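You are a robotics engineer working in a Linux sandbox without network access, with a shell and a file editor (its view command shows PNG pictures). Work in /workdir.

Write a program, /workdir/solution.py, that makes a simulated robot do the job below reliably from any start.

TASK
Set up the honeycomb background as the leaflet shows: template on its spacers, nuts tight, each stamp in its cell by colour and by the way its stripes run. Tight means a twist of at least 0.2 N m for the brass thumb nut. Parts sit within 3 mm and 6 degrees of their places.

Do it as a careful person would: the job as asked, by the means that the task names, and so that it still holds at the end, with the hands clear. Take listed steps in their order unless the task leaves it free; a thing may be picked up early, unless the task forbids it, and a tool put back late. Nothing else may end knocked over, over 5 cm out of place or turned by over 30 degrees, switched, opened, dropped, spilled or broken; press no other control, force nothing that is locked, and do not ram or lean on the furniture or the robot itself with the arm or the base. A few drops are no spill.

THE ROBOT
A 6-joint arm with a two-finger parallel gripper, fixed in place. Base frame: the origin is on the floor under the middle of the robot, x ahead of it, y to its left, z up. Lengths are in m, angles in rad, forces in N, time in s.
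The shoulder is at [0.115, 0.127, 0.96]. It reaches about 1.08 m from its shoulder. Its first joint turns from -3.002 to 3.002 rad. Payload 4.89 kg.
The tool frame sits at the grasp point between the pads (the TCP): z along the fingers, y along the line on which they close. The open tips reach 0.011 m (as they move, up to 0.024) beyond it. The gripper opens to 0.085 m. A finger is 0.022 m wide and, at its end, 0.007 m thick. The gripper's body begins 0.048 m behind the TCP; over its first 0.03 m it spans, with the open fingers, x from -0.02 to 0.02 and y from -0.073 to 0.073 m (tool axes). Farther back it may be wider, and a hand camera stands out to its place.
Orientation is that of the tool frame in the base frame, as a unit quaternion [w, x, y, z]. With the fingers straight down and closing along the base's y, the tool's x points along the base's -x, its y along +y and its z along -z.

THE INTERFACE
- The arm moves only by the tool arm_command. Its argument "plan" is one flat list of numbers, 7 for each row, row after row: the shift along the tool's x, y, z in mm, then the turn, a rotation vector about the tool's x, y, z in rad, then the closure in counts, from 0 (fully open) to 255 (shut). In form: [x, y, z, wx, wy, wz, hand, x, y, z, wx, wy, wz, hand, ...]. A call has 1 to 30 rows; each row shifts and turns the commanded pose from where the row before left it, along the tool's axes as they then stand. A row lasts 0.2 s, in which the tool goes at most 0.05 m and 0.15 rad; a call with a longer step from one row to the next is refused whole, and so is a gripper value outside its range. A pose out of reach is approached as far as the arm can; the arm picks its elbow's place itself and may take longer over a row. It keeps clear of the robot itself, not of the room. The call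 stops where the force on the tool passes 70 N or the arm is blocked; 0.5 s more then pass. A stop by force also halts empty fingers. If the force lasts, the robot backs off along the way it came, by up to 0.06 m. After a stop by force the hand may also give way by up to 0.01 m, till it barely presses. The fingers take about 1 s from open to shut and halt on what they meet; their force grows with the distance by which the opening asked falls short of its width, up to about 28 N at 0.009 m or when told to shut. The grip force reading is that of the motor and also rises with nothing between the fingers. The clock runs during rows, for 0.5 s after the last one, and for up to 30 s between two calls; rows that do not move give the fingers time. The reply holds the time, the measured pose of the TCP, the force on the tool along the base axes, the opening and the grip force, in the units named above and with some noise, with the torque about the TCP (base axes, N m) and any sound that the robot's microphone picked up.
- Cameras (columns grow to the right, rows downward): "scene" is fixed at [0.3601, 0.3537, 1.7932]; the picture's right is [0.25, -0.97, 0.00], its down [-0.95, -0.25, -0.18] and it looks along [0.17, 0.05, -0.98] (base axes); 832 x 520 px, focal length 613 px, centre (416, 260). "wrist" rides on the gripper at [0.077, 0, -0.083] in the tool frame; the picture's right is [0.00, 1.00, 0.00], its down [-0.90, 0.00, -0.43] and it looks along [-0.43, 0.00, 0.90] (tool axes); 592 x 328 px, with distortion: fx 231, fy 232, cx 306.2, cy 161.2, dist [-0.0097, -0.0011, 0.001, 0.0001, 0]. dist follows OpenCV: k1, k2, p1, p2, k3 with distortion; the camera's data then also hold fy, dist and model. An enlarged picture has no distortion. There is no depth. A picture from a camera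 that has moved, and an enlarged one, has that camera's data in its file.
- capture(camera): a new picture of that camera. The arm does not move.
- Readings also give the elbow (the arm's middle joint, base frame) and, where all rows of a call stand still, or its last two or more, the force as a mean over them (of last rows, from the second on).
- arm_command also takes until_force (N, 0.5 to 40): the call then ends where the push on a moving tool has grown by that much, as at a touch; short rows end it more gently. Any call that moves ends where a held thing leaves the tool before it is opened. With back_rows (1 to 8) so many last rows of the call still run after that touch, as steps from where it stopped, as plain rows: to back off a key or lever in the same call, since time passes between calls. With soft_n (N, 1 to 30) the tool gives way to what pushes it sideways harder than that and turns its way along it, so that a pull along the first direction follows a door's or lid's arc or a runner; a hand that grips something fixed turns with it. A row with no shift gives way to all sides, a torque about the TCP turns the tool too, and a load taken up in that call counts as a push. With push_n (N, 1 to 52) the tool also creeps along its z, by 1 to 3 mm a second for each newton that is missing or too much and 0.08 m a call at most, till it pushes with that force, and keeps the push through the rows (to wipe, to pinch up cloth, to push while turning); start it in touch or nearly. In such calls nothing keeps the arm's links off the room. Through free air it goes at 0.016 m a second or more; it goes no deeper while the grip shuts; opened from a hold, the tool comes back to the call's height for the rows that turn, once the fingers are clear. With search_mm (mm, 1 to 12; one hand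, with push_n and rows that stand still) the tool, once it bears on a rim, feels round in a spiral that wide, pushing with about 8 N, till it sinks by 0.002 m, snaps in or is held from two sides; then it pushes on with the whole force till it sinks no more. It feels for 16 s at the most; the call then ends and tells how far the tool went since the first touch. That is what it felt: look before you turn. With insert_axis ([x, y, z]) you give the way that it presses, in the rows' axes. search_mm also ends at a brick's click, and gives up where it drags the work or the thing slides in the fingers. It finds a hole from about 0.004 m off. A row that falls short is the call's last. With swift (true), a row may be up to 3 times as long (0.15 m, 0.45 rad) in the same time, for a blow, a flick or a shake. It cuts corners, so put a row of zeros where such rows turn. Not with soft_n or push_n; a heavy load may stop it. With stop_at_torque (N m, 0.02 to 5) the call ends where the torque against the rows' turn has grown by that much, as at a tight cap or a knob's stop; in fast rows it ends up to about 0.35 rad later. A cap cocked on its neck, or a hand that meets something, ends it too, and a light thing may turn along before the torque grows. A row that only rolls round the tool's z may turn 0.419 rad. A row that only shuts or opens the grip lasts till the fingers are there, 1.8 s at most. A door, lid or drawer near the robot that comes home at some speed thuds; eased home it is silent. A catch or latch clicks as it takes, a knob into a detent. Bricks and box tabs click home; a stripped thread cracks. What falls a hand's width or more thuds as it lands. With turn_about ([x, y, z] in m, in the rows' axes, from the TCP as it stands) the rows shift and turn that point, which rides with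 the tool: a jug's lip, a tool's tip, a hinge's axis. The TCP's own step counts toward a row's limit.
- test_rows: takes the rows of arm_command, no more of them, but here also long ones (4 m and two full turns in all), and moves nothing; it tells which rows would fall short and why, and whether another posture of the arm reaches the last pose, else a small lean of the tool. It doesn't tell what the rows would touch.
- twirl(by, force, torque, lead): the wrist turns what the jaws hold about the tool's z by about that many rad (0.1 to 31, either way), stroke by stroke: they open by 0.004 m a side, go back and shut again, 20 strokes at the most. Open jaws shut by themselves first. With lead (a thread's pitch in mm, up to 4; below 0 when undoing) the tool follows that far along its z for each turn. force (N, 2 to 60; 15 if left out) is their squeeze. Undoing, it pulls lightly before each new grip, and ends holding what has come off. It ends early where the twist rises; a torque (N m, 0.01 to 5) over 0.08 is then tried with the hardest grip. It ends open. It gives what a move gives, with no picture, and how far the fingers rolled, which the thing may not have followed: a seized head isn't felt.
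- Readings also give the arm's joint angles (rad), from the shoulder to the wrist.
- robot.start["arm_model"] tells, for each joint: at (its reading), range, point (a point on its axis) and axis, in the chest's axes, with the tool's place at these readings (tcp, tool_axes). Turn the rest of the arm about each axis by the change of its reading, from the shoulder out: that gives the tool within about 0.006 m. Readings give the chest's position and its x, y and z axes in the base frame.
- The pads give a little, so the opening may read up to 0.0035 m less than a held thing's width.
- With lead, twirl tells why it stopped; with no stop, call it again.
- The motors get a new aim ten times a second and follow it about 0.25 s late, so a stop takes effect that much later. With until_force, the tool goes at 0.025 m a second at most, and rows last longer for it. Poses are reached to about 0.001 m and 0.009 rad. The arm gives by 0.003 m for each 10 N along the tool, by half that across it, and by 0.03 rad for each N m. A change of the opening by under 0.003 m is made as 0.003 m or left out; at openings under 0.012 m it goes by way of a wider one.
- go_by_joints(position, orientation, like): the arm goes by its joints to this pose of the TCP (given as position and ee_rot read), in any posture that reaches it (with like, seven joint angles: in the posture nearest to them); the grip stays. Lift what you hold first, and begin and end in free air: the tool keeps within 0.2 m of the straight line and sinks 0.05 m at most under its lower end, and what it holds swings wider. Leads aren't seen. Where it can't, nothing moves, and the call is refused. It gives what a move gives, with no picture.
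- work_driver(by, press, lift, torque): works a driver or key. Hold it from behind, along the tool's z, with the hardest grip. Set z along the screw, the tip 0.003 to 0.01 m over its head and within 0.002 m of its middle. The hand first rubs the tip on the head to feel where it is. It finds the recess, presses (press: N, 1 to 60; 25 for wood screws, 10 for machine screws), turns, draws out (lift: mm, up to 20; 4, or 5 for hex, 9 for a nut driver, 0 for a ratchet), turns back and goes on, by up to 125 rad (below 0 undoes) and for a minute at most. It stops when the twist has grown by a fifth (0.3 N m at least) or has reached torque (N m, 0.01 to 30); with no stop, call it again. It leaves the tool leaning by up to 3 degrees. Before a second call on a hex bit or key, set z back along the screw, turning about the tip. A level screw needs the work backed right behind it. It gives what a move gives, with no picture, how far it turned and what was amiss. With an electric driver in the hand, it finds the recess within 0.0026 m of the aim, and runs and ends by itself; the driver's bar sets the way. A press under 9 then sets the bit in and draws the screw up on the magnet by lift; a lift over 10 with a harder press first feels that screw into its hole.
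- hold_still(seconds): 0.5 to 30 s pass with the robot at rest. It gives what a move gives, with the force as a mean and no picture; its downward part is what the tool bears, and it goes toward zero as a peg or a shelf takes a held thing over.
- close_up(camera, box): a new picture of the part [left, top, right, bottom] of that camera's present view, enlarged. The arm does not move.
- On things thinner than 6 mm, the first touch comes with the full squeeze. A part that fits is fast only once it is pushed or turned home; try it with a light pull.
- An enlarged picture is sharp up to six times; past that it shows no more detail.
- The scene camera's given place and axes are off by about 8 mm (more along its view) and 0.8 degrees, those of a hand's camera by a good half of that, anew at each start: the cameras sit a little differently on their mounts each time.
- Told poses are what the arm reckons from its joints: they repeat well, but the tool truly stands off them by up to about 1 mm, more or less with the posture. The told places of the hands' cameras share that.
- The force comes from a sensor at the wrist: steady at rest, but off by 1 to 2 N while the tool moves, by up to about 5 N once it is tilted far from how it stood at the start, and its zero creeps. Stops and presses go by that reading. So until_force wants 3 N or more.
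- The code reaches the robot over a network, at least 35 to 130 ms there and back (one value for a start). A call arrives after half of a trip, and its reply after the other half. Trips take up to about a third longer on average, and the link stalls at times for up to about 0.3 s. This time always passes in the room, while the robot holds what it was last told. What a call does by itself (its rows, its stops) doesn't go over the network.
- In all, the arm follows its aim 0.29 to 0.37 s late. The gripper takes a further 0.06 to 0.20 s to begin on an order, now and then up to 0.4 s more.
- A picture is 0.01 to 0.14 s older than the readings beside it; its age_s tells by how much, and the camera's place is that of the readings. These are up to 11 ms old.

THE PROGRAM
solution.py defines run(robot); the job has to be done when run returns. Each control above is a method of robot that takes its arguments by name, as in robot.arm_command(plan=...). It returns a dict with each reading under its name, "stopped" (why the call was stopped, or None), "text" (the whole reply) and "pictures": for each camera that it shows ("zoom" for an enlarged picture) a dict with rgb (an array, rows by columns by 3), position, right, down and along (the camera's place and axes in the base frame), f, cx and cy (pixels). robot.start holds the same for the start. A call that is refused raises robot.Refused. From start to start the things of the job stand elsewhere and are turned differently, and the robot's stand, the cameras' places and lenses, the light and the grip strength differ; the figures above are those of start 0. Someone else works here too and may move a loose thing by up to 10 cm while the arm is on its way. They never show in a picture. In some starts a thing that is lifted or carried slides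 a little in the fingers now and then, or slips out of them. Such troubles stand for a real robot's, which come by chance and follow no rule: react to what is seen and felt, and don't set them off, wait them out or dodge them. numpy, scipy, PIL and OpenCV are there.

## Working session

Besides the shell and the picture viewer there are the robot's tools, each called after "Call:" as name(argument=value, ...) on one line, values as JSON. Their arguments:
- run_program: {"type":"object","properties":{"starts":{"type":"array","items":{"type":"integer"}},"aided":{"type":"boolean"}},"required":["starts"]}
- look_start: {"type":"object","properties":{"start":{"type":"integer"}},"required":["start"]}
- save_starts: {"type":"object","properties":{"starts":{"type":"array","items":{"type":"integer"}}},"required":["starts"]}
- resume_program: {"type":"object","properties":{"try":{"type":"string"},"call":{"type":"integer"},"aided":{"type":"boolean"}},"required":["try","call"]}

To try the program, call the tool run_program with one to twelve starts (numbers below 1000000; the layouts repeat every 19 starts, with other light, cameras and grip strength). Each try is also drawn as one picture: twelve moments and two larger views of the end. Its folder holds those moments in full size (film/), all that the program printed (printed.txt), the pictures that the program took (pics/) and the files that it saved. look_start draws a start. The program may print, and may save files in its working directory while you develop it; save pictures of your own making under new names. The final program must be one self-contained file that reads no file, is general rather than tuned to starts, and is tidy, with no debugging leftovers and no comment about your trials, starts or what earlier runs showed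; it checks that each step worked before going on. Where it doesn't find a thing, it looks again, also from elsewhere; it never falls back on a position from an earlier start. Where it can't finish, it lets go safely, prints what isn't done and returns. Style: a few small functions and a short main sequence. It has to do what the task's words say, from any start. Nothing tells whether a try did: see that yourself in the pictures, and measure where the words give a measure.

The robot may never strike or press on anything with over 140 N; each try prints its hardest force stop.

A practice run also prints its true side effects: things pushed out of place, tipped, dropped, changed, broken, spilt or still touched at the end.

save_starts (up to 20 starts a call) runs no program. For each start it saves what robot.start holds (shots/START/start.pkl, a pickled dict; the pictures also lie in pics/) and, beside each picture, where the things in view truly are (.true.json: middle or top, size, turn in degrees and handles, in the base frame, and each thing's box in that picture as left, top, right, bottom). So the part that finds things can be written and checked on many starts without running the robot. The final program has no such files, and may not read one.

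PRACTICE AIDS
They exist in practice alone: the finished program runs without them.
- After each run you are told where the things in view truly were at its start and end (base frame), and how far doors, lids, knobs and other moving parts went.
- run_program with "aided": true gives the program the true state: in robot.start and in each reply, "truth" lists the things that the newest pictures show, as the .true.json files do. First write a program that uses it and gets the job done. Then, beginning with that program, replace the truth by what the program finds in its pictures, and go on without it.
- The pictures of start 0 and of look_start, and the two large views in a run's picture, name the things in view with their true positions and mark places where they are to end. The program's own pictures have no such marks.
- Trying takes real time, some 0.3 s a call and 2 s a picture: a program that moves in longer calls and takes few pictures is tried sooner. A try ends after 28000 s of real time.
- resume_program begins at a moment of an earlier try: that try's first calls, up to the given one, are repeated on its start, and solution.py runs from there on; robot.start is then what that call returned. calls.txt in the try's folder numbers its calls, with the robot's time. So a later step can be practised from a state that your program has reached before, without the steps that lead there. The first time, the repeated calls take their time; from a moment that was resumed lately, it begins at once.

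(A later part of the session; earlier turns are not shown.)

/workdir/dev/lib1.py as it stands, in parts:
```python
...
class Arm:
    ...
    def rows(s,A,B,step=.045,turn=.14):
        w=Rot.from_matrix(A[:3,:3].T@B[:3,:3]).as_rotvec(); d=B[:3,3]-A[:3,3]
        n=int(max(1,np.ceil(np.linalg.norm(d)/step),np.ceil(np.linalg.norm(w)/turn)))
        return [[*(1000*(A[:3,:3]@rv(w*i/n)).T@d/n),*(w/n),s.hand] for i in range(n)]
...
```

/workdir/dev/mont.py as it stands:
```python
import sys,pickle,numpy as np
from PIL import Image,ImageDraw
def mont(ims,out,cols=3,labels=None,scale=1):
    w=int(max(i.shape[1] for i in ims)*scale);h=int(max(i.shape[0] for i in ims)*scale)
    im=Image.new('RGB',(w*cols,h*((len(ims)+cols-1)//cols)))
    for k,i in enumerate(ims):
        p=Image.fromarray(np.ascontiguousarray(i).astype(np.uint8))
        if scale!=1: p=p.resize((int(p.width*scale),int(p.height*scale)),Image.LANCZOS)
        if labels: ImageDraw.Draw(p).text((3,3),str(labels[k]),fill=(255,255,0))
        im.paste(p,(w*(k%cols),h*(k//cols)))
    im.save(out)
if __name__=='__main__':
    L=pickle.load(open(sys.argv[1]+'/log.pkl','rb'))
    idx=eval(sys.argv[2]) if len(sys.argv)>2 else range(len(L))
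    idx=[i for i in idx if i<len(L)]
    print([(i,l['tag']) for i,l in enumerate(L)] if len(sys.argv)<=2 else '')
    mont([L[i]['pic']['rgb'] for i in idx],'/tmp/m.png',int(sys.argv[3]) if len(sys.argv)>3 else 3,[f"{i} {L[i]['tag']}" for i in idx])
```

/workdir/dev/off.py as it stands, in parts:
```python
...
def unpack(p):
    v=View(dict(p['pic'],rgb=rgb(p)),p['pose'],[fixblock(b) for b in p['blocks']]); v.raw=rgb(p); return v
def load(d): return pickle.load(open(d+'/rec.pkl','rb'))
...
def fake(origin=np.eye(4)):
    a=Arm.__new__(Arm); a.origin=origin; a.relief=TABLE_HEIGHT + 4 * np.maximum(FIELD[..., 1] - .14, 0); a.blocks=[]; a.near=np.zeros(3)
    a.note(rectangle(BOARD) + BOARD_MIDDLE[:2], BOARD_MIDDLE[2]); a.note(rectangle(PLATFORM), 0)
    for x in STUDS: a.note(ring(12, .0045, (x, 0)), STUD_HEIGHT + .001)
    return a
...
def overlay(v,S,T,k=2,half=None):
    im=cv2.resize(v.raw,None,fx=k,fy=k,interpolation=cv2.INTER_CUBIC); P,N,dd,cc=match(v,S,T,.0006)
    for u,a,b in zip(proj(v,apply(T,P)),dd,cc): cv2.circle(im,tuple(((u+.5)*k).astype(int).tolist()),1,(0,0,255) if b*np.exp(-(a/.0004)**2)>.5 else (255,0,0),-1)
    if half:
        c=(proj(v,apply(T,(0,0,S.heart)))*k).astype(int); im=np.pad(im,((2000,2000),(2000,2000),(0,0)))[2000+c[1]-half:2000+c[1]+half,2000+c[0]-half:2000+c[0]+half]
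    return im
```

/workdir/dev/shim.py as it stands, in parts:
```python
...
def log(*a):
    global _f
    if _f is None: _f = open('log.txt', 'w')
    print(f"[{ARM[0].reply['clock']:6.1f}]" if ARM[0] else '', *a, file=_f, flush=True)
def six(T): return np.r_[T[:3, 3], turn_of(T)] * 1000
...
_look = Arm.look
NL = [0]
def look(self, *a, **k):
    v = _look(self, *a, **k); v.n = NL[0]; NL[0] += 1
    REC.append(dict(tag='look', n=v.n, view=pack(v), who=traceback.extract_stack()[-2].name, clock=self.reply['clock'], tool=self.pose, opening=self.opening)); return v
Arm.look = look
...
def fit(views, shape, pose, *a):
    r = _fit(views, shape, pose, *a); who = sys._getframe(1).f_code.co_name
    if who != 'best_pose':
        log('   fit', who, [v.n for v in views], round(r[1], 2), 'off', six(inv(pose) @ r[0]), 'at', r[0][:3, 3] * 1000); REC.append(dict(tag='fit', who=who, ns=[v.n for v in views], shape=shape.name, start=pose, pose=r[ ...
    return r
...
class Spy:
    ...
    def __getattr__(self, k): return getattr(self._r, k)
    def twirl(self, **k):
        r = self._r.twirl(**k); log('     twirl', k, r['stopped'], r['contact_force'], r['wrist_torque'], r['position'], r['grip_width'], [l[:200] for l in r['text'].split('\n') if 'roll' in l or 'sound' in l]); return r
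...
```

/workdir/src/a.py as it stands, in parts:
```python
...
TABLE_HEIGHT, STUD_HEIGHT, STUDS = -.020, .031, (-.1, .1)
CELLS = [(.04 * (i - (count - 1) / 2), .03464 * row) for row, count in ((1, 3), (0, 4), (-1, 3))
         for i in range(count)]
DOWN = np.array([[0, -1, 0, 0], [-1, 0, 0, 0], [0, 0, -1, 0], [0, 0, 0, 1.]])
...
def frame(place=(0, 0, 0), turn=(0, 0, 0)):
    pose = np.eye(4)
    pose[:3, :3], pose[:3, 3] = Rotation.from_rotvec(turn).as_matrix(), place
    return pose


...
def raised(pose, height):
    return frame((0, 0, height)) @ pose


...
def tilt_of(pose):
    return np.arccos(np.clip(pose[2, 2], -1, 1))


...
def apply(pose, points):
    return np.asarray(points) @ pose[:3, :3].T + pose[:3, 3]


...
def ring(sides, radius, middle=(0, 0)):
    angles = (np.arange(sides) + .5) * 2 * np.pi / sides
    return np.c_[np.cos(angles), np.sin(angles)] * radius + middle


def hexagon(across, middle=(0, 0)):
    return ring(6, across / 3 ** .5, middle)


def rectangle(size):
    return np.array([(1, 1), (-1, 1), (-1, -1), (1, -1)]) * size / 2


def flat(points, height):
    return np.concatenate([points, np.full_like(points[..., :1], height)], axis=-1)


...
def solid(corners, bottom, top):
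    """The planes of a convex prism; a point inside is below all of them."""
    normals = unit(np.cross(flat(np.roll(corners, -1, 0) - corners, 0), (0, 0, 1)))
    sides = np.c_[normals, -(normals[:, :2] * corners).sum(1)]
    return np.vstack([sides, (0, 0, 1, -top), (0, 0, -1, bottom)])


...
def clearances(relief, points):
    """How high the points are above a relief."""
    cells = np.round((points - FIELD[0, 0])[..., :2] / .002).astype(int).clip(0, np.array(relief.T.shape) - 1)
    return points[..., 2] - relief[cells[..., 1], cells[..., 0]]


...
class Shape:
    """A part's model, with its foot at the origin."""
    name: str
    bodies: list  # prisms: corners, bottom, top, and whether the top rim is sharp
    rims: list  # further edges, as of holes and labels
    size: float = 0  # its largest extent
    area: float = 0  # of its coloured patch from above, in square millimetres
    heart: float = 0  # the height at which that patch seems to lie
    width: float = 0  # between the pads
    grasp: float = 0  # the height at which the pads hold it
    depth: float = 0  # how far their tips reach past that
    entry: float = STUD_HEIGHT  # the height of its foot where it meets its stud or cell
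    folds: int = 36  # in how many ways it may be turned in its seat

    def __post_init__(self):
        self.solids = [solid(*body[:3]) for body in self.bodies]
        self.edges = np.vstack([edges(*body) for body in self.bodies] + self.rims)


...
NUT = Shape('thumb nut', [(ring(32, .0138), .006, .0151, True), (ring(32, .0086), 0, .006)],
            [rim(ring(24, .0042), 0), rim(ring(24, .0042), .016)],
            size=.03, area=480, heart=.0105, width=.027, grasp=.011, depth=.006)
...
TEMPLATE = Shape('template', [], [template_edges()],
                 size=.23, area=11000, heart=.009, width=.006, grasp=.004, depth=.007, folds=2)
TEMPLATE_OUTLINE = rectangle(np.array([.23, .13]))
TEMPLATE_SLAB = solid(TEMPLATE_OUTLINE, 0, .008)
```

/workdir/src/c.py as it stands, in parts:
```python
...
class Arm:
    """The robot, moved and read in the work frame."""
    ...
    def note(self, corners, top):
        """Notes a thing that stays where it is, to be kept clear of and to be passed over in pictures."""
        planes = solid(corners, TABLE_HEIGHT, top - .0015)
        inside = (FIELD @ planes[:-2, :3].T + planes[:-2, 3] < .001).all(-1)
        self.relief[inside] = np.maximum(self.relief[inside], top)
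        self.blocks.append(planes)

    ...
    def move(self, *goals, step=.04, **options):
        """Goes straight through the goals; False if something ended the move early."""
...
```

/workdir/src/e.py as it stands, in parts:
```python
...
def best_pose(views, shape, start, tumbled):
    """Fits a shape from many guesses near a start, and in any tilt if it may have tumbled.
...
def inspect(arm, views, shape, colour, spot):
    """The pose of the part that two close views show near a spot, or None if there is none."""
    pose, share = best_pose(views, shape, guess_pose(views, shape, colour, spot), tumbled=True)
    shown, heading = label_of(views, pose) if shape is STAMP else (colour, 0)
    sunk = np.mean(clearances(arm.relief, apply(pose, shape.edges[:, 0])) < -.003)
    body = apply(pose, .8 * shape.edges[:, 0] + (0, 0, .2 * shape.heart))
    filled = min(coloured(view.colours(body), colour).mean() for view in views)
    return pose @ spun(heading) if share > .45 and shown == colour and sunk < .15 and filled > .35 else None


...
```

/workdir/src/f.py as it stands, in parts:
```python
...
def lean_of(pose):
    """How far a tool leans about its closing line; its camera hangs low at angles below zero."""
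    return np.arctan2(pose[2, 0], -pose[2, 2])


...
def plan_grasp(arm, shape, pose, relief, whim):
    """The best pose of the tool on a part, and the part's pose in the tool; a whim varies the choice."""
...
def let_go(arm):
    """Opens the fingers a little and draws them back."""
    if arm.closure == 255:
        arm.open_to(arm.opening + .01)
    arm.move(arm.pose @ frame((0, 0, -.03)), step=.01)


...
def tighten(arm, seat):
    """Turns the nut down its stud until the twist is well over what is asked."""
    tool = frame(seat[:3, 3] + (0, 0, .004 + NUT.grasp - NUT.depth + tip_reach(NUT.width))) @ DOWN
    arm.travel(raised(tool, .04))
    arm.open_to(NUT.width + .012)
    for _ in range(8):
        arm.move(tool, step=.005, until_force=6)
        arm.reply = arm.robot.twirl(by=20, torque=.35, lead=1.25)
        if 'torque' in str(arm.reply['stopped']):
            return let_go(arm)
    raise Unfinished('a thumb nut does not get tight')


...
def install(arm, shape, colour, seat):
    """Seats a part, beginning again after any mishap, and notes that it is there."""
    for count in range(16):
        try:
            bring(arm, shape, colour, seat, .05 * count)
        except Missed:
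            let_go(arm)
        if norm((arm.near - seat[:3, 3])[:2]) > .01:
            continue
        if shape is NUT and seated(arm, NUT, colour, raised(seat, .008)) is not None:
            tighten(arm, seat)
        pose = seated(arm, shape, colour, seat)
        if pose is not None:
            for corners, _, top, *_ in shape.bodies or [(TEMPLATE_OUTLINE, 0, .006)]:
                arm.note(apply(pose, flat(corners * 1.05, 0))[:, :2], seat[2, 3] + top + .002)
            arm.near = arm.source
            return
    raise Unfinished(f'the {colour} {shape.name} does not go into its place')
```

View /tmp/m.png

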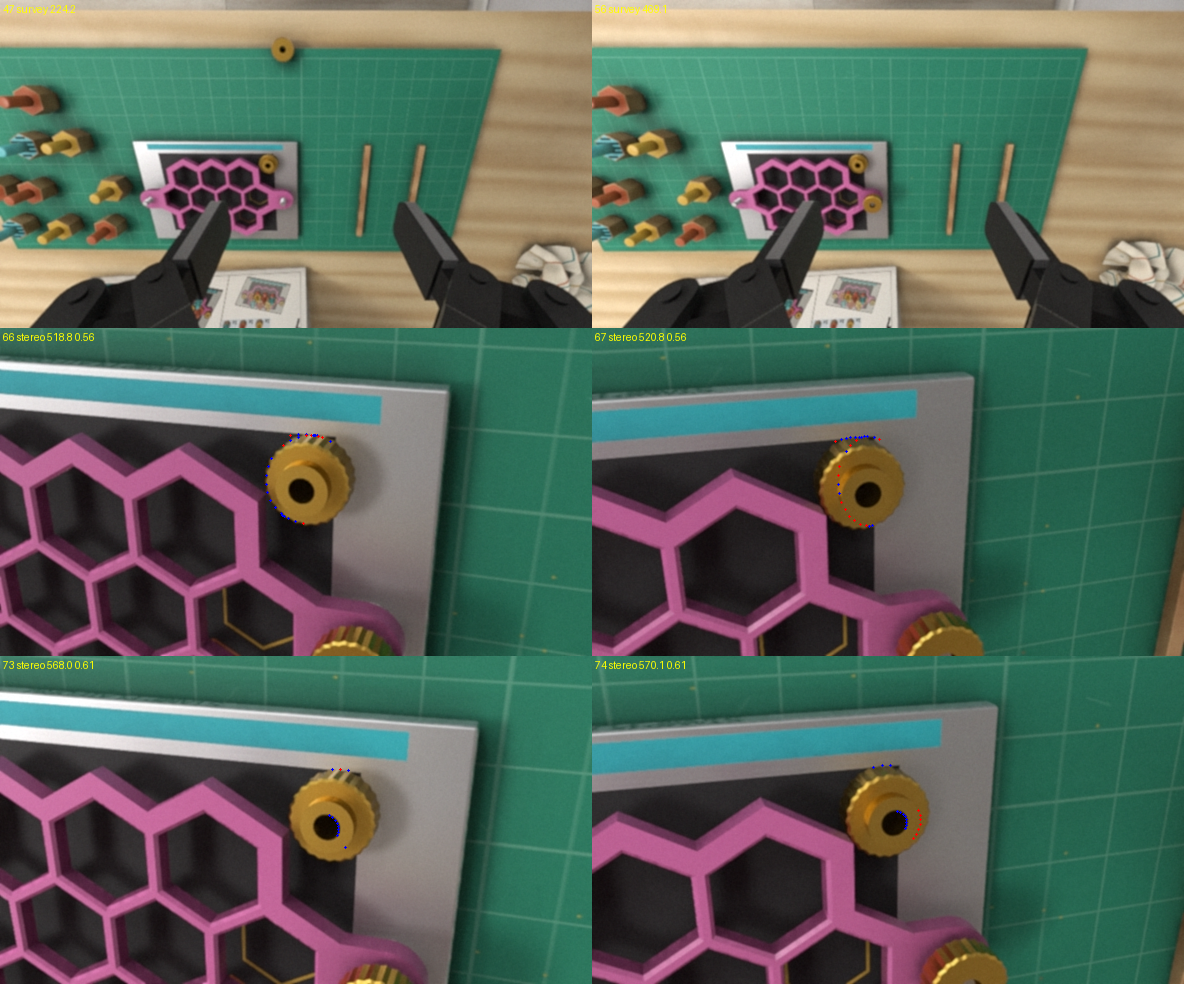

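```bash
cd /workdir && grep -v "   seated True\|   inspect True\|fit pick\|twirl\|  pick w\|lower True\|plan_grasp.*lean 0" runs/017_start3/log.txt | cut -c1-150 | sed -n '62,130p'; grep twirl runs/017_start3/log.txt | cut -c1-260
```

```text
[ 694.5]   survey 77 x 0.14 spin 0 0.8@(269,-79) 1.9@(255,14) 2.8@(12,-84) 3.7@(255,-71)
[ 698.9]   best_pose [78, 79] 0.87 at [265.1 -80.  -11.1] tilt 0.2
[ 714.5]   best_pose [81] 0.91 at [41.2 35.1 30.7] tilt 0.6 off [ -0.2  -0.1   0.1  -1.1  -8.4 -14.2]
[ 726.2]    fit seated [82, 83] 0.67 off [ 0.  -0.5 -0.7 -0.6  1.7 -7.1] at [40.7 34.5 -0.7]
[ 726.2] install > ===== copper stamp [-59.6  -0.    0. ]
[ 730.3]   survey 84 x 0.28 spin 0 0.1@(265,-12) 0.3@(361,-21) 0.3@(214,-174) 4.8@(28,14)
[ 734.1]   best_pose [85, 86] 0.82 at [265.2 -10.3 -10.9] tilt 0.3
[ 750.6]   best_pose [88] 0.63 at [-59.   -0.2  31.9] tilt 1.6 off [ -0.   -0.5   1.7 -21.9   5.6   7.5]
[ 763.9]    fit seated [89, 90] 0.67 off [-0.2  0.8 -0.6  4.2  2.9  6.8] at [-59.8   0.7  -0.6]
[ 763.9] install > ===== gold stamp [-19.6   0.    0. ]
[ 768.4]   survey 91 x 0.28 spin 0 0.3@(192,-13) 0.4@(265,56) 1.1@(453,-8) 4.2@(111,-20)
[ 772.3]   best_pose [92, 93] 0.72 at [190.1 -10.1 -10.9] tilt 0.3
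[ 787.3]   best_pose [95] 0.90 at [-19.4   1.   29. ] tilt 0.2 off [-0.2  0.2 -0.8  1.8  0.8 -8.9]
[ 799.8]    fit seated [96, 97] 0.73 off [ -0.4  -0.3  -0.6   4.3   9.9 -10.4] at [-20.1   0.2  -0.6]
[ 799.8] install > ===== gold stamp [20.4  0.1  0. ]
[ 803.6]   survey 98 x 0.14 spin 0 0.7@(254,52) 2.2@(104,-14) 3.1@(340,-30) 4.2@(-82,-12)
[ 808.0]   best_pose [99, 100] 0.67 at [265.2  59.8 -11.6] tilt 0.1
[ 824.0]   best_pose [102] 0.88 at [20.   0.2 30.1] tilt 0.5 off [ 0.6 -0.2 -0.2 -9.7 -5.1 -9.1]
[ 834.4]    fit seated [103, 104] 0.69 off [-0.   0.2 -0.4  2.4 10.4  7.8] at [20.5  0.2 -0.4]
[ 834.4] install > ===== copper stamp [60.4  0.1  0. ]
[ 838.5]   survey 105 x 0.28 spin 0 0.3@(360,-22) 0.5@(214,-174) 4.4@(29,12)
[ 842.3]   best_pose [106, 107] 0.84 at [362.2 -20.1 -11.3] tilt 0.2
[ 858.7]   best_pose [109] 0.90 at [60.3  0.6 31. ] tilt 0.3 off [-0.1 -0.3  0.5 -6.2  0.3  3.3]
[ 869.3]    fit seated [110, 111] 0.77 off [ 0.4 -0.4 -0.2 -0.1  7.7  2.4] at [60.2 -0.5 -0.2]
[ 869.3] install > ===== teal stamp [-39.6 -34.7   0. ]
[ 873.6]   survey 112 x 0.38 spin 0 0.3@(341,63) 7.4@(121,-84)
[ 878.5]   best_pose [113, 114] 0.87 at [340.1  59.7 -11.3] tilt 0.1
[ 896.4]   best_pose [116] 0.92 at [-39.4 -33.9  30.8] tilt 0.4 off [ 0.  -0.4  0.6 -4.4  6.7 -2.8]
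[ 906.8]    fit seated [117, 118] 0.75 off [ 0.3 -0.2 -0.4  3.2  0.2  0.4] at [-39.3 -34.9  -0.4]
[ 906.8] install > ===== copper stamp [  0.4 -34.6   0. ]
[ 911.9]   survey 119 x 0.38 spin 0 0.4@(214,-174)
[ 916.0]   best_pose [120, 121] 0.77 at [ 213.  -174.1  -11.3] tilt 0.3
[ 931.9]   best_pose [123] 0.90 at [  1.  -33.6  31.7] tilt 0.6 off [-0.5 -0.5  1.1 -3.2  5.3  5.3]
[ 944.3]    fit seated [124, 125] 0.64 off [-0.5  0.6 -0.2  2.6 11.3 -7.1] at [  0.7 -33.9  -0.2]
[ 944.3] install > ===== gold stamp [ 40.4 -34.5   0. ]
[ 948.4]   survey 126 x 0.28 spin 0 1.2@(452,-8) 4.4@(112,-19) 4.6@(46,-13) 6.3@(22,-3)
[ 951.1]   survey 127 x 0.14 spin 0 3.5@(104,-14) 4.1@(36,-14) 5.0@(-82,-12) 7.3@(-9,-26)
[ 954.2]   survey 128 x 0.38 spin 0 0.5@(452,-2) 4.7@(121,-10)
[ 957.9]   best_pose [129, 130] 0.61 at [452.2  -1.9 -19.8] tilt 0.8
[ 976.4]   best_pose [132] 0.92 at [ 40.5 -34.2  30.3] tilt 0.5 off [ -0.1  -0.   -0.1  -1.7 -10.4   1.3]
[ 987.0]    fit seated [133, 134] 0.72 off [-0.3  0.5 -0.8  2.   6.8 -0.1] at [ 40.7 -34.   -0.8]
[ 988.5] end
[ 251.0]      twirl {'by': 20, 'torque': 0.35, 'lead': 1.25} None [0.1, -0.5, 0.0] [0.09, 0.0, 0.01] [0.4634, 0.7461, 0.8066] 0.0412 ['fingers rolled: 18.151']
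[ 320.2]      twirl {'by': 20, 'torque': 0.35, 'lead': 1.25} None [-0.1, 0.0, 0.4] [0.0, -0.02, 0.01] [0.4635, 0.7458, 0.8071] 0.0416 ['fingers rolled: 18.151']
[ 389.2]      twirl {'by': 20, 'torque': 0.35, 'lead': 1.25} the twist at the wrist rose to the torque asked for [0.0, -0.5, 0.1] [0.08, -0.01, 0.02] [0.464, 0.7458, 0.8101] 0.0416 ['fingers rolled: 2.059']
[ 454.1]      twirl {'by': 20, 'torque': 0.35, 'lead': 1.25} None [0.1, 0.4, 0.3] [-0.06, -0.01, 0.02] [0.6047, 0.6044, 0.8071] 0.0403 ['fingers rolled: 18.5']
[ 525.0]      twirl {'by': 20, 'torque': 0.35, 'lead': 1.25} None [0.0, -0.2, 0.3] [0.02, -0.03, 0.02] [0.6049, 0.6044, 0.8068] 0.0416 ['fingers rolled: 18.5']
[ 595.5]      twirl {'by': 20, 'torque': 0.35, 'lead': 1.25} the twist at the wrist rose to the torque asked for [0.1, 0.0, 0.1] [0.0, 0.01, 0.02] [0.6046, 0.6048, 0.8111] 0.0397 ['fingers rolled: 1.047']
```

```bash
cd /workdir && grep -n "twirl" runs/017_start3/calls.txt | cut -c1-200; grep -A12 "twirl" runs/017_start3/calls.txt | tail -14 | cut -c1-160; python - <<'EOF'
import pickle,numpy as np
np.set_printoptions(precision=5,suppress=True)
R=pickle.load(open('runs/017_start3/rec.pkl','rb')); s=R[-1]; print(s['origin'].tolist(), s['camera_error'].tolist())
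EOF
```

```text
165:165 315.7 s twirl
167:167 384.8 s twirl
169:169 406.8 s twirl
202:202 520.1 s twirl
204:204 590.6 s twirl
206:206 611.3 s twirl
205 595.5 s arm_command
206 611.3 s twirl
207 612.8 s arm_command
208 614.9 s arm_command
209 614.9 s close_up
210 616.8 s arm_command
211 616.9 s close_up
212 618.8 s arm_command
213 618.9 s close_up
214 620.8 s arm_command
215 620.8 s close_up
216 622.5 s arm_command
217 624.7 s arm_command
218 624.8 s close_up
[[0.7077032604787546, 0.7065097983097895, 0.0, 0.5342249879226991], [-0.7065097983097895, 0.7077032604787546, 0.0, 0.6755351452503746], [0.0, 0.0, 0.9999999999999997, 0.7598288777025155], [0.0, 0.0, 0.0, 1.0]] [[0.999958105604344, -0.00103851747492342, -0.009094422336004757, -0.0009185123299349509], [0.0010303555700903507, 0.999999062289196, -0.0009021020604522574, 0.0008213315850024638], [0.00909535065682062, 0.0008926937787209582, 0.9999582379750899, -0.001981413420874443], [0.0, 0.0, 0.0, 1.0]]
```

```bash
cd /workdir && cp solution.py dev/last_dev.py && cat > solution.py <<'EOF'
def run(robot):
    r = robot.arm_command(plan=[0,0,0,0,0,0,255])
    r = robot.hold_still(seconds=1); print('zero', r['wrist_torque'], r['grip_width'], r['ee_rot'])
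    for i in range(30):
        r = robot.arm_command(plan=[0,0,0,0,0,-.02,255]+[0,0,0,0,0,0,255]*2)
        print(i, r['wrist_torque'][2], r['stopped'], end=' | ')
    robot.arm_command(plan=[0,0,0,0,0,0,100])
    robot.arm_command(plan=[0,0,-40,0,0,0,100])
EOF
```

```text
(no output)
```

Call:
resume_program(try="017_start3", call=206, aided=true)

```text
start 3: the program ran to its end; ended at 654 s after 34 calls; force stops 0; side effects: none; picture: runs/018_start3/film.png
truly, at the start (base frame, m): honeycomb template middle [0.346, 0.863, 0.761], turned -45.0 degrees; white spacer middle [0.142, 0.75, 0.749], turned 142.0 degrees; white spacer middle [0.231, 0.776, 0.754], turned 70.0 degrees; gold hexagon stamp middle [0.661, 0.534, 0.774], turned -40.0 degrees; copper hexagon stamp middle [0.694, 0.605, 0.774], turned 20.0 degrees; striped hexagon stamp middle [0.665, 0.431, 0.774], turned -45.0 degrees; copper hexagon stamp middle [0.714, 0.481, 0.774], turned -33.0 degrees; gold hexagon stamp middle [0.764, 0.53, 0.774], turned -49.0 degrees; gold hexagon stamp middle [0.852, 0.354, 0.765], turned -104.0 degrees; copper hexagon stamp middle [0.776, 0.405, 0.774], turned 62.0 degrees; striped hexagon stamp middle [0.817, 0.477, 0.774], turned -45.0 degrees; copper hexagon stamp middle [0.561, 0.402, 0.774], turned -136.0 degrees; gold hexagon stamp middle [0.63, 0.484, 0.774], turned 130.0 degrees; brass thumb nut middle [0.231, 0.661, 0.753], turned -40.0 degrees; brass thumb nut middle [0.366, 0.616, 0.757], turned 123.0 degrees; green project board middle [0.502, 0.643, 0.748], turned -45.0 degrees
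truly, at the end (base frame, m): honeycomb template middle [0.534, 0.675, 0.774], turned -45.0 degrees; gold hexagon stamp middle [0.661, 0.534, 0.774], turned -40.0 degrees; copper hexagon stamp middle [0.694, 0.605, 0.774], turned 20.0 degrees; striped hexagon stamp middle [0.665, 0.431, 0.774], turned -45.0 degrees; copper hexagon stamp middle [0.714, 0.481, 0.774], turned -33.0 degrees; gold hexagon stamp middle [0.764, 0.53, 0.774], turned -49.0 degrees; striped hexagon stamp middle [0.817, 0.477, 0.774], turned -45.0 degrees; copper hexagon stamp middle [0.561, 0.402, 0.774], turned -136.0 degrees; gold hexagon stamp middle [0.63, 0.484, 0.774], turned 130.0 degrees; brass thumb nut middle [0.463, 0.746, 0.786], turned -96.0 degrees; brass thumb nut middle [0.605, 0.605, 0.786], turned 133.0 degrees; stamp platform middle [0.534, 0.675, 0.77], turned -45.0 degrees; green project board middle [0.502, 0.643, 0.748], turned -45.0 degrees; honeycomb leaflet middle [0.679, 0.926, 0.873], turned -44.0 degrees
zero [-0.23, -0.02, 0.18] 0.0265 [0.0, -0.244, 0.97, -0.001]
0 0.01 None | 1 -0.05 None | 2 -0.11 None | 3 -0.12 None | 4 -0.24 None | 5 -0.35 None | 6 -0.25 None | 7 -0.2 None | 8 -0.22 None | 9 -0.16 None | 10 -0.25 None | 11 -0.17 None | 12 -0.14 None | 13 -0.12 None | 14 -0.12 None | 15 -0.06 None | 16 -0.07 None | 17 -0.08 None | 18 -0.03 None | 19 -0.02 None | 20 -0.03 None | 21 0.01 None | 22 -0.02 None | 23 0.0 None | 24 -0.01 None | 25 0.0 None | 26 -0.01 None | 27 0.01 None | 28 -0.02 None | 29 -0.01 None |
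```

```bash
cd /workdir && cat > dev/ed.py <<'EOF'
def sub(path, old, new):
    s=open('/workdir/'+path).read(); assert s.count(old)==1,(path,old,s.count(old)); open('/workdir/'+path,'w').write(s.replace(old,new))
EOF
python - <<'EOF'
exec(open('dev/ed.py').read())
sub('src/a.py','''    folds: int = 36  # in how many ways it may be turned in its seat

    def __post_init__(self):
''','''    folds: int = 36  # in how many ways it may be turned in its seat
    cover: list = None  # outlines and heights of prisms that cover it in its seat

    def __post_init__(self):
        self.cover = self.cover or [(corners * 1.05, top + .002) for corners, _, top, *_ in self.bodies]
''')
sub('src/a.py','''grasp=.004, depth=.007, folds=2)
TEMPLATE_OUTLINE = rectangle(np.array([.23, .13]))
TEMPLATE_SLAB = solid(TEMPLATE_OUTLINE, 0, .008)
''','''grasp=.004, depth=.007, folds=2,
                 cover=[(hexagon(.0522, cell), .008) for cell in CELLS] + [(ring(12, .015, (x, 0)), .008) for x in STUDS])
TEMPLATE_SLAB = solid(rectangle(np.array([.23, .13])), 0, .008)
''')
sub('src/f.py','''            for corners, _, top, *_ in shape.bodies or [(TEMPLATE_OUTLINE, 0, .006)]:
                arm.note(apply(pose, flat(corners * 1.05, 0))[:, :2], seat[2, 3] + top + .002)
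''','''            for corners, top in shape.cover:
                arm.note(apply(pose, flat(corners, 0))[:, :2], seat[2, 3] + top)
''')
sub('src/f.py','''    """Turns the nut down its stud until the twist is well over what is asked."""
''','''    """Turns the nut down its stud until the twist is well over what is asked, on two grips in a row."""
''')
sub('src/f.py','''    for _ in range(8):
        arm.move(tool, step=.005, until_force=6)
        arm.reply = arm.robot.twirl(by=20, torque=.35, lead=1.25)
        if 'torque' in str(arm.reply['stopped']):
            return let_go(arm)
''','''    tight = 0
    for _ in range(9):
        arm.move(tool, step=.005, until_force=6)
        arm.reply = arm.robot.twirl(by=20, torque=.35, lead=1.25)
        tight = tight + 1 if 'torque' in str(arm.reply['stopped']) else 0
        if tight == 2:
            return let_go(arm)
''')
sub('src/e.py','np.mean(clearances(arm.relief, apply(pose','np.mean(clearances(arm.relief.clip(max=0), apply(pose')
sub('dev/shim.py',"tool=self.pose, opening=self.opening)); return v","tool=self.pose, opening=self.opening, truth=TRUTH[0])); return v")
sub('dev/shim.py',"NL = [0]\n","NL = [0]; TRUTH = [None]\n")
sub('dev/shim.py',"    def twirl(self, **k):","    def close_up(self, **k):\n        r = self._r.close_up(**k); TRUTH[0] = r.get('truth'); return r\n    def twirl(self, **k):")
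EOF
cat > dev/notwirl.py <<'EOF'
_install = install
def install(arm, shape, colour, seat):
    DROPS[0] = 0
    return _install(arm, shape, colour, raised(seat, .008) if shape is NUT else seat)
DROPS = [0]
EOF
cat > dev/drops.py <<'EOF'
_send2 = Arm.send
RNG = [None]
def send2(self, rows, **o):
    if RNG[0] is None: RNG[0] = np.random.default_rng(int(self.robot.start['pictures']['scene']['rgb'].sum()))
    if self.closure == 255 and DROPS[0] < 1 and any(f.name == 'carry' for f in traceback.extract_stack()):
        p = self.pose
        for k, row in enumerate(rows[:-1]):
            p = p @ frame(np.array(row[:3]) / 1000, row[3:])
            over = (abs(p[:2, 3]) < (.13, .09)).all()
            if RNG[0].random() < (H_OVER if over else H_ELSE):
                DROPS[0] += 1
                wide = int((.0852 - self.opening - .012) / .0003335)
                rr = (list(rows) + [[0] * 6] * 4)[:max(k - 2, 0) + 4][:30]
                plan = [float(v) for i, row in enumerate(rr) for v in (*row, 255 if i < k - 2 else wide)]
                self.reply = self.robot.arm_command(plan=plan)
                log('  DROP at', p[:3, 3] * 1000)
                self.reply = self.robot.arm_command(plan=[0, 0, -15, 0, 0, 0, wide, 0, 0, 0, 0, 0, 0, wide])
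                self.reply = self.robot.arm_command(plan=[0, 0, 0, 0, 0, 0, 255])
                return False
    return _send2(self, rows, **o)
Arm.send = send2
H_OVER, H_ELSE = .045, .01
EOF
cat src/*.py dev/shim.py dev/notwirl.py dev/drops.py > solution.py; python -c "import solution" && echo ok
cat > dev/t_insp2.py <<'EOF'
exec(open('/workdir/dev/off.py').read())
import time
R=load('runs/017_start7'); L={r['n']:r for r in R if r['tag']=='look'}
arm=fake(R[-1]['origin'])
for c,t in TEMPLATE.cover: arm.note(c,.01+t)
ims=[]
for a in (66,73,76,101):
    views=[unpack(L[n]['view']) for n in (a,a+1)]
    for v in views: v.blocks=v.blocks[:2]+arm.blocks
    t=time.time(); p=inspect(arm,views,NUT,'gold',np.array([-.082,-.059,.0105])); print(time.time()-t, None if p is None else (six(p), fit(views,NUT,p)[1]))
    if p is not None:
        ims+=[overlay(v,NUT,p,2,130) for v in views]
        rel=arm.relief; tool,held=plan_grasp(arm,NUT,p,rel,0); print(six(tool), np.degrees(lean_of(tool)), six(held), np.degrees(tilt_of(DOWN@held)))
mont(ims,'/tmp/m.png',4,['']*len(ims),1)
EOF
OMP_NUM_THREADS=1 python dev/t_insp2.py
```

```text
ok
6.433397531509399 (array([ -79.09,  -54.46,   16.01, 3126.87, -117.05,  -13.14]), np.float64(0.562373545624852))
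[  -94.03   -56.84    23.2  -2662.54  -216.69 -1519.84] 59.38981210457056 [    1.51    -0.1     16.68  -120.99 -1042.36   209.56] 119.99999999999999
3.475430965423584 (array([ -79.12,  -54.4 ,   16.27, 3009.28, -836.59,   -6.21]), np.float64(0.5841334253083349))
[  -93.57   -58.88    23.31 -2588.06  -399.74 -1474.98] 59.245692062611944 [   1.69   -0.12   16.6  -439.46 -982.44  761.16] 119.99999999999999
5.285634994506836 (array([  -79.12,   -54.55,    16.23,    38.58, -3134.32,    25.94]), np.float64(0.5653337635236508))
[  -94.09   -56.69    23.32 -2672.81  -199.07 -1529.13] 59.48596420684935 [    1.58    -0.14    16.62  1520.33   -87.6  -2633.28] 119.99999999999999
2.8083038330078125 (array([  -79.2 ,   -54.44,    16.44,  2591.28, -1749.35,     4.32]), np.float64(0.5685671529754933))
[  -94.23   -56.15    23.23 -2684.75  -159.41 -1537.65] 59.560248083226796 [   1.81   -0.12   16.47 -676.09 -890.67 1171.02] 119.99999999999999
```

Call:
run_program(starts=[4,17,10], aided=true)

```text
start 4: the program ran to its end; ended at 357 s after 214 calls; force stops 0; side effects: none; picture: runs/019_start4/film.png
truly, at the start (base frame, m): honeycomb template middle [0.382, 0.686, 0.761], turned -45.0 degrees; white spacer middle [0.261, 0.619, 0.754], turned -101.0 degrees; white spacer middle [0.247, 0.549, 0.754], turned -4.0 degrees; gold hexagon stamp middle [0.697, 0.357, 0.774], turned -40.0 degrees; copper hexagon stamp middle [0.74, 0.444, 0.774], turned 125.0 degrees; striped hexagon stamp middle [0.7, 0.255, 0.774], turned -45.0 degrees; copper hexagon stamp middle [0.75, 0.304, 0.774], turned -33.0 degrees; gold hexagon stamp middle [0.799, 0.354, 0.774], turned -49.0 degrees; gold hexagon stamp middle [0.872, 0.179, 0.765], turned 20.0 degrees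; copper hexagon stamp middle [0.803, 0.251, 0.774], turned -54.0 degrees; striped hexagon stamp middle [0.852, 0.301, 0.774], turned -45.0 degrees; copper hexagon stamp middle [0.631, 0.224, 0.774], turned -18.0 degrees; gold hexagon stamp middle [0.647, 0.308, 0.774], turned -49.0 degrees; brass thumb nut middle [0.281, 0.478, 0.752], turned 14.0 degrees; brass thumb nut middle [0.385, 0.46, 0.757], turned -118.0 degrees
truly, at the end (base frame, m): honeycomb template middle [0.486, 0.581, 0.764], turned -43.0 degrees; white spacer middle [0.64, 0.428, 0.765], turned -88.0 degrees; white spacer middle [0.499, 0.569, 0.765], turned -9.0 degrees; gold hexagon stamp middle [0.697, 0.357, 0.774], turned -40.0 degrees; copper hexagon stamp middle [0.74, 0.444, 0.774], turned 125.0 degrees; striped hexagon stamp middle [0.7, 0.255, 0.774], turned -45.0 degrees; copper hexagon stamp middle [0.75, 0.304, 0.774], turned -33.0 degrees; gold hexagon stamp middle [0.799, 0.354, 0.774], turned -49.0 degrees; gold hexagon stamp middle [0.872, 0.179, 0.765], turned 20.0 degrees; copper hexagon stamp middle [0.803, 0.251, 0.774], turned -54.0 degrees; striped hexagon stamp middle [0.852, 0.301, 0.774], turned -45.0 degrees; copper hexagon stamp middle [0.631, 0.224, 0.774], turned -18.0 degrees; gold hexagon stamp middle [0.647, 0.308, 0.774], turned -49.0 degrees; brass thumb nut middle [0.281, 0.478, 0.752], turned 14.0 degrees; brass thumb nut middle [0.385, 0.46, 0.757], turned -118.0 degrees; stamp platform middle [0.569, 0.499, 0.77], turned -45.0 degrees
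Not done: template, nuts, stamps (the pink template does not go into its place).

start 17: the program ran to its end; ended at 933 s after 616 calls; force stops 0; side effects: none; picture: runs/019_start17/film.png
truly, at the start (base frame, m): honeycomb template middle [0.417, 0.651, 0.761], turned -45.0 degrees; white spacer middle [0.194, 0.59, 0.754], turned 67.0 degrees; white spacer middle [0.247, 0.51, 0.749], turned -169.0 degrees; gold hexagon stamp middle [0.75, 0.342, 0.774], turned 178.0 degrees; copper hexagon stamp middle [0.774, 0.406, 0.774], turned -47.0 degrees; striped hexagon stamp middle [0.735, 0.219, 0.774], turned -45.0 degrees; copper hexagon stamp middle [0.785, 0.269, 0.774], turned -33.0 degrees; gold hexagon stamp middle [0.832, 0.329, 0.774], turned -102.0 degrees; gold hexagon stamp middle [0.839, 0.121, 0.769], turned 73.0 degrees; copper hexagon stamp middle [0.838, 0.216, 0.774], turned -54.0 degrees; striped hexagon stamp middle [0.887, 0.265, 0.774], turned -45.0 degrees; copper hexagon stamp middle [0.564, 0.216, 0.774], turned 99.0 degrees; gold hexagon stamp middle [0.672, 0.3, 0.774], turned 108.0 degrees; brass thumb nut middle [0.293, 0.466, 0.752], turned 18.0 degrees; brass thumb nut middle [0.39, 0.383, 0.757], turned 142.0 degrees; green project board middle [0.573, 0.431, 0.748], turned -45.0 degrees
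truly, at the end (base frame, m): honeycomb template middle [0.604, 0.463, 0.774], turned -45.0 degrees; gold hexagon stamp middle [0.59, 0.477, 0.785], turned -165.0 degrees; copper hexagon stamp middle [0.647, 0.421, 0.785], turned -46.0 degrees; striped hexagon stamp middle [0.657, 0.459, 0.785], turned 16.0 degrees; copper hexagon stamp middle [0.629, 0.488, 0.785], turned -45.0 degrees; gold hexagon stamp middle [0.619, 0.449, 0.785], turned -105.0 degrees; gold hexagon stamp middle [0.608, 0.41, 0.785], turned -44.0 degrees; copper hexagon stamp middle [0.562, 0.506, 0.785], turned -46.0 degrees; striped hexagon stamp middle [0.552, 0.467, 0.785], turned -46.0 degrees; copper hexagon stamp middle [0.58, 0.439, 0.785], turned 16.0 degrees; gold hexagon stamp middle [0.601, 0.516, 0.785], turned 135.0 degrees; brass thumb nut middle [0.675, 0.393, 0.793], turned 9.0 degrees; brass thumb nut middle [0.534, 0.534, 0.793], turned 134.0 degrees; stamp platform middle [0.605, 0.463, 0.77], turned -45.0 degrees; green project board middle [0.573, 0.431, 0.748], turned -45.0 degrees; honeycomb leaflet middle [0.792, 0.681, 0.873], turned -57.0 degrees

start 10: the program ran to its end; ended at 1768 s after 877 calls; force stops 0; side effects: none; picture: runs/019_start10/film.png
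truly, at the start (base frame, m): honeycomb template middle [0.346, 0.721, 0.761], turned -45.0 degrees; white spacer middle [0.167, 0.584, 0.749], turned -32.0 degrees; white spacer middle [0.26, 0.571, 0.754], turned 9.0 degrees; gold hexagon stamp middle [0.661, 0.392, 0.774], turned -40.0 degrees; copper hexagon stamp middle [0.717, 0.468, 0.774], turned -19.0 degrees; striped hexagon stamp middle [0.623, 0.268, 0.774], turned 44.0 degrees; copper hexagon stamp middle [0.715, 0.327, 0.774], turned 58.0 degrees; gold hexagon stamp middle [0.764, 0.366, 0.774], turned -161.0 degrees; gold hexagon stamp middle [0.857, 0.216, 0.765], turned 48.0 degrees; copper hexagon stamp middle [0.767, 0.286, 0.774], turned -54.0 degrees; striped hexagon stamp middle [0.817, 0.336, 0.774], turned -45.0 degrees; copper hexagon stamp middle [0.529, 0.218, 0.769], turned -10.0 degrees; gold hexagon stamp middle [0.612, 0.343, 0.774], turned -49.0 degrees; brass thumb nut middle [0.24, 0.517, 0.75], turned 111.0 degrees; brass thumb nut middle [0.32, 0.452, 0.757], turned 60.0 degrees; green project board middle [0.502, 0.502, 0.748], turned -45.0 degrees
truly, at the end (base frame, m): honeycomb template middle [0.534, 0.533, 0.774], turned -45.0 degrees; gold hexagon stamp middle [0.52, 0.548, 0.785], turned -45.0 degrees; copper hexagon stamp middle [0.491, 0.576, 0.785], turned 15.0 degrees; striped hexagon stamp middle [0.587, 0.53, 0.785], turned 15.0 degrees; copper hexagon stamp middle [0.586, 0.496, 0.792], turned 5.0 degrees; gold hexagon stamp middle [0.548, 0.519, 0.785], turned -166.0 degrees; copper hexagon stamp middle [0.682, 0.492, 0.766], turned -108.0 degrees; striped hexagon stamp middle [0.817, 0.336, 0.774], turned -45.0 degrees; copper hexagon stamp middle [0.558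, 0.558, 0.785], turned -45.0 degrees; gold hexagon stamp middle [0.53, 0.587, 0.785], turned -45.0 degrees; brass thumb nut middle [0.463, 0.605, 0.793], turned 110.0 degrees; brass thumb nut middle [0.605, 0.463, 0.793], turned 58.0 degrees; stamp platform middle [0.534, 0.534, 0.77], turned -45.0 degrees; green project board middle [0.502, 0.502, 0.748], turned -45.0 degrees; honeycomb leaflet middle [0.733, 0.744, 0.873], turned -55.0 degrees
Not done: stamps (the copper stamp does not go into its place).
```

```bash
cd /workdir; cat > dev/lg.sh <<'EOF'
#!/bin/bash
# condensed log
grep -v "fit seated\|   seated True\|   inspect True\|fit pick\|twirl\|  pick w\|lower True\|plan_grasp.*lean 0$\|MISSED in insert\|best_pose.* off \|set_down >" runs/$1/log.txt | sed -e 's/  */ /g; s/stopped in row/row/; s/the force on the tool changed.*//; s/best_pose/bp/; s/plan_grasp/pg/' | cut -c1-${3:-130} | sed -n "${2:-1,200}p"
EOF
chmod +x dev/lg.sh; dev/lg.sh 019_start4 3,60
```

```text
[ 23.8] install > ===== white spacer [-100. 0. 0.]
[ 27.3] survey 12 x 0 spin 0 1.2@(-256,-193) 1.4@(-17,-85) 2.2@(-108,-78) 2.5@(5,-72)
[ 30.1] survey 13 x -0.14 spin 0 0.7@(-265,-192) 0.8@(-304,-133) 2.4@(-4,117) 2.6@(-97,-21)
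[ 35.5] bp [14, 15] 0.78 at [-264. -191.7 -11.3] tilt 0.7
[ 64.2] install > ===== white spacer [100. 0. 0.]
[ 68.4] survey 20 x -0.28 spin 0 0.2@(-303,-132) 3.2@(-110,8) 4.1@(-105,-25) 4.1@(-80,-77)
[ 73.4] bp [21, 22] 0.96 at [-302.9 -132.9 -11.3] tilt 0.4
[ 104.6] install > ===== pink template [ 0. 0. 10.]
[ 109.8] survey 27 x -0.28 spin 0 0.3@(-265,4)
[ 114.9] bp [28, 29] 0.73 at [-265. -0.3 -2.4] tilt 0.4
[ 129.8] DROP at [-56.7 -0. 64. ]
[ 132.4] MISSED in carry line 762 w 0.0
[ 139.8] survey 31 x 0 spin 0 1.0@(-109,-2)
[ 144.9] bp [32, 33] 0.59 at [-117. -0.8 0.4] tilt 0.3
[ 144.9] MISSED in pg line 726 w 0.0851
[ 150.7] survey 34 x -0.14 spin 0 0.2@(-114,2)
[ 155.7] bp [35, 36] 0.60 at [-117.1 -0.8 0.5] tilt 0.3
[ 155.7] MISSED in pg line 726 w 0.0851
[ 161.3] survey 37 x -0.14 spin 0 0.2@(-114,2)
[ 166.3] bp [38, 39] 0.65 at [-117.1 -1. 0.4] tilt 0.3
[ 166.3] MISSED in pg line 726 w 0.0851
[ 172.1] survey 40 x -0.14 spin 0 0.2@(-114,2)
[ 176.6] bp [41, 42] 0.56 at [-117.1 -0.9 0.4] tilt 0.3
[ 176.6] MISSED in pg line 726 w 0.0851
[ 182.2] survey 43 x -0.14 spin 0 0.2@(-114,2)
[ 187.2] bp [44, 45] 0.70 at [-117. -0.9 0.5] tilt 0.2
[ 187.2] MISSED in pg line 726 w 0.0851
[ 192.9] survey 46 x -0.14 spin 0 0.2@(-114,2)
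[ 197.9] bp [47, 48] 0.49 at [-117.1 -0.9 0.2] tilt 0.4
[ 197.9] MISSED in pg line 726 w 0.0851
[ 219.5] survey 49 x -0.14 spin 0 0.2@(-114,2)
[ 224.4] bp [50, 51] 0.67 at [-117. -0.8 0.4] tilt 0.3
[ 224.4] MISSED in pg line 726 w 0.0851
[ 230.2] survey 52 x -0.14 spin 0 0.2@(-114,2)
[ 235.2] bp [53, 54] 0.67 at [-117.1 -0.9 0.5] tilt 0.2
[ 235.2] MISSED in pg line 726 w 0.0851
[ 241.0] survey 55 x -0.14 spin 0 0.2@(-114,2)
[ 246.0] bp [56, 57] 0.64 at [-117.1 -0.9 0.2] tilt 0.3
[ 246.0] MISSED in pg line 726 w 0.0851
[ 251.8] survey 58 x -0.14 spin 0 0.2@(-114,2)
[ 256.8] bp [59, 60] 0.61 at [-117.1 -0.9 0.4] tilt 0.3
[ 256.8] MISSED in pg line 726 w 0.0851
[ 262.6] survey 61 x -0.14 spin 0 0.2@(-114,2)
[ 267.6] bp [62, 63] 0.67 at [-117. -0.8 0.4] tilt 0.3
[ 267.6] MISSED in pg line 726 w 0.0851
[ 273.6] survey 64 x -0.14 spin 0 0.2@(-114,2)
[ 278.6] bp [65, 66] 0.72 at [-117. -1. 0.5] tilt 0.2
[ 278.6] MISSED in pg line 726 w 0.0851
[ 284.2] survey 67 x -0.14 spin 0 0.2@(-114,2)
[ 289.2] bp [68, 69] 0.71 at [-117.1 -0.9 0.6] tilt 0.2
[ 289.2] MISSED in pg line 726 w 0.0851
[ 295.1] survey 70 x -0.14 spin 0 0.2@(-114,2)
[ 300.1] bp [71, 72] 0.52 at [-117.2 -0.8 0.4] tilt 0.3
[ 300.1] MISSED in pg line 726 w 0.0851
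[ 324.8] survey 73 x -0.14 spin 0 0.2@(-114,2)
[ 329.8] bp [74, 75] 0.49 at [-117. -0.9 0.1] tilt 0.3
[ 329.8] MISSED in pg line 726 w 0.0851
[ 357.4] end
```

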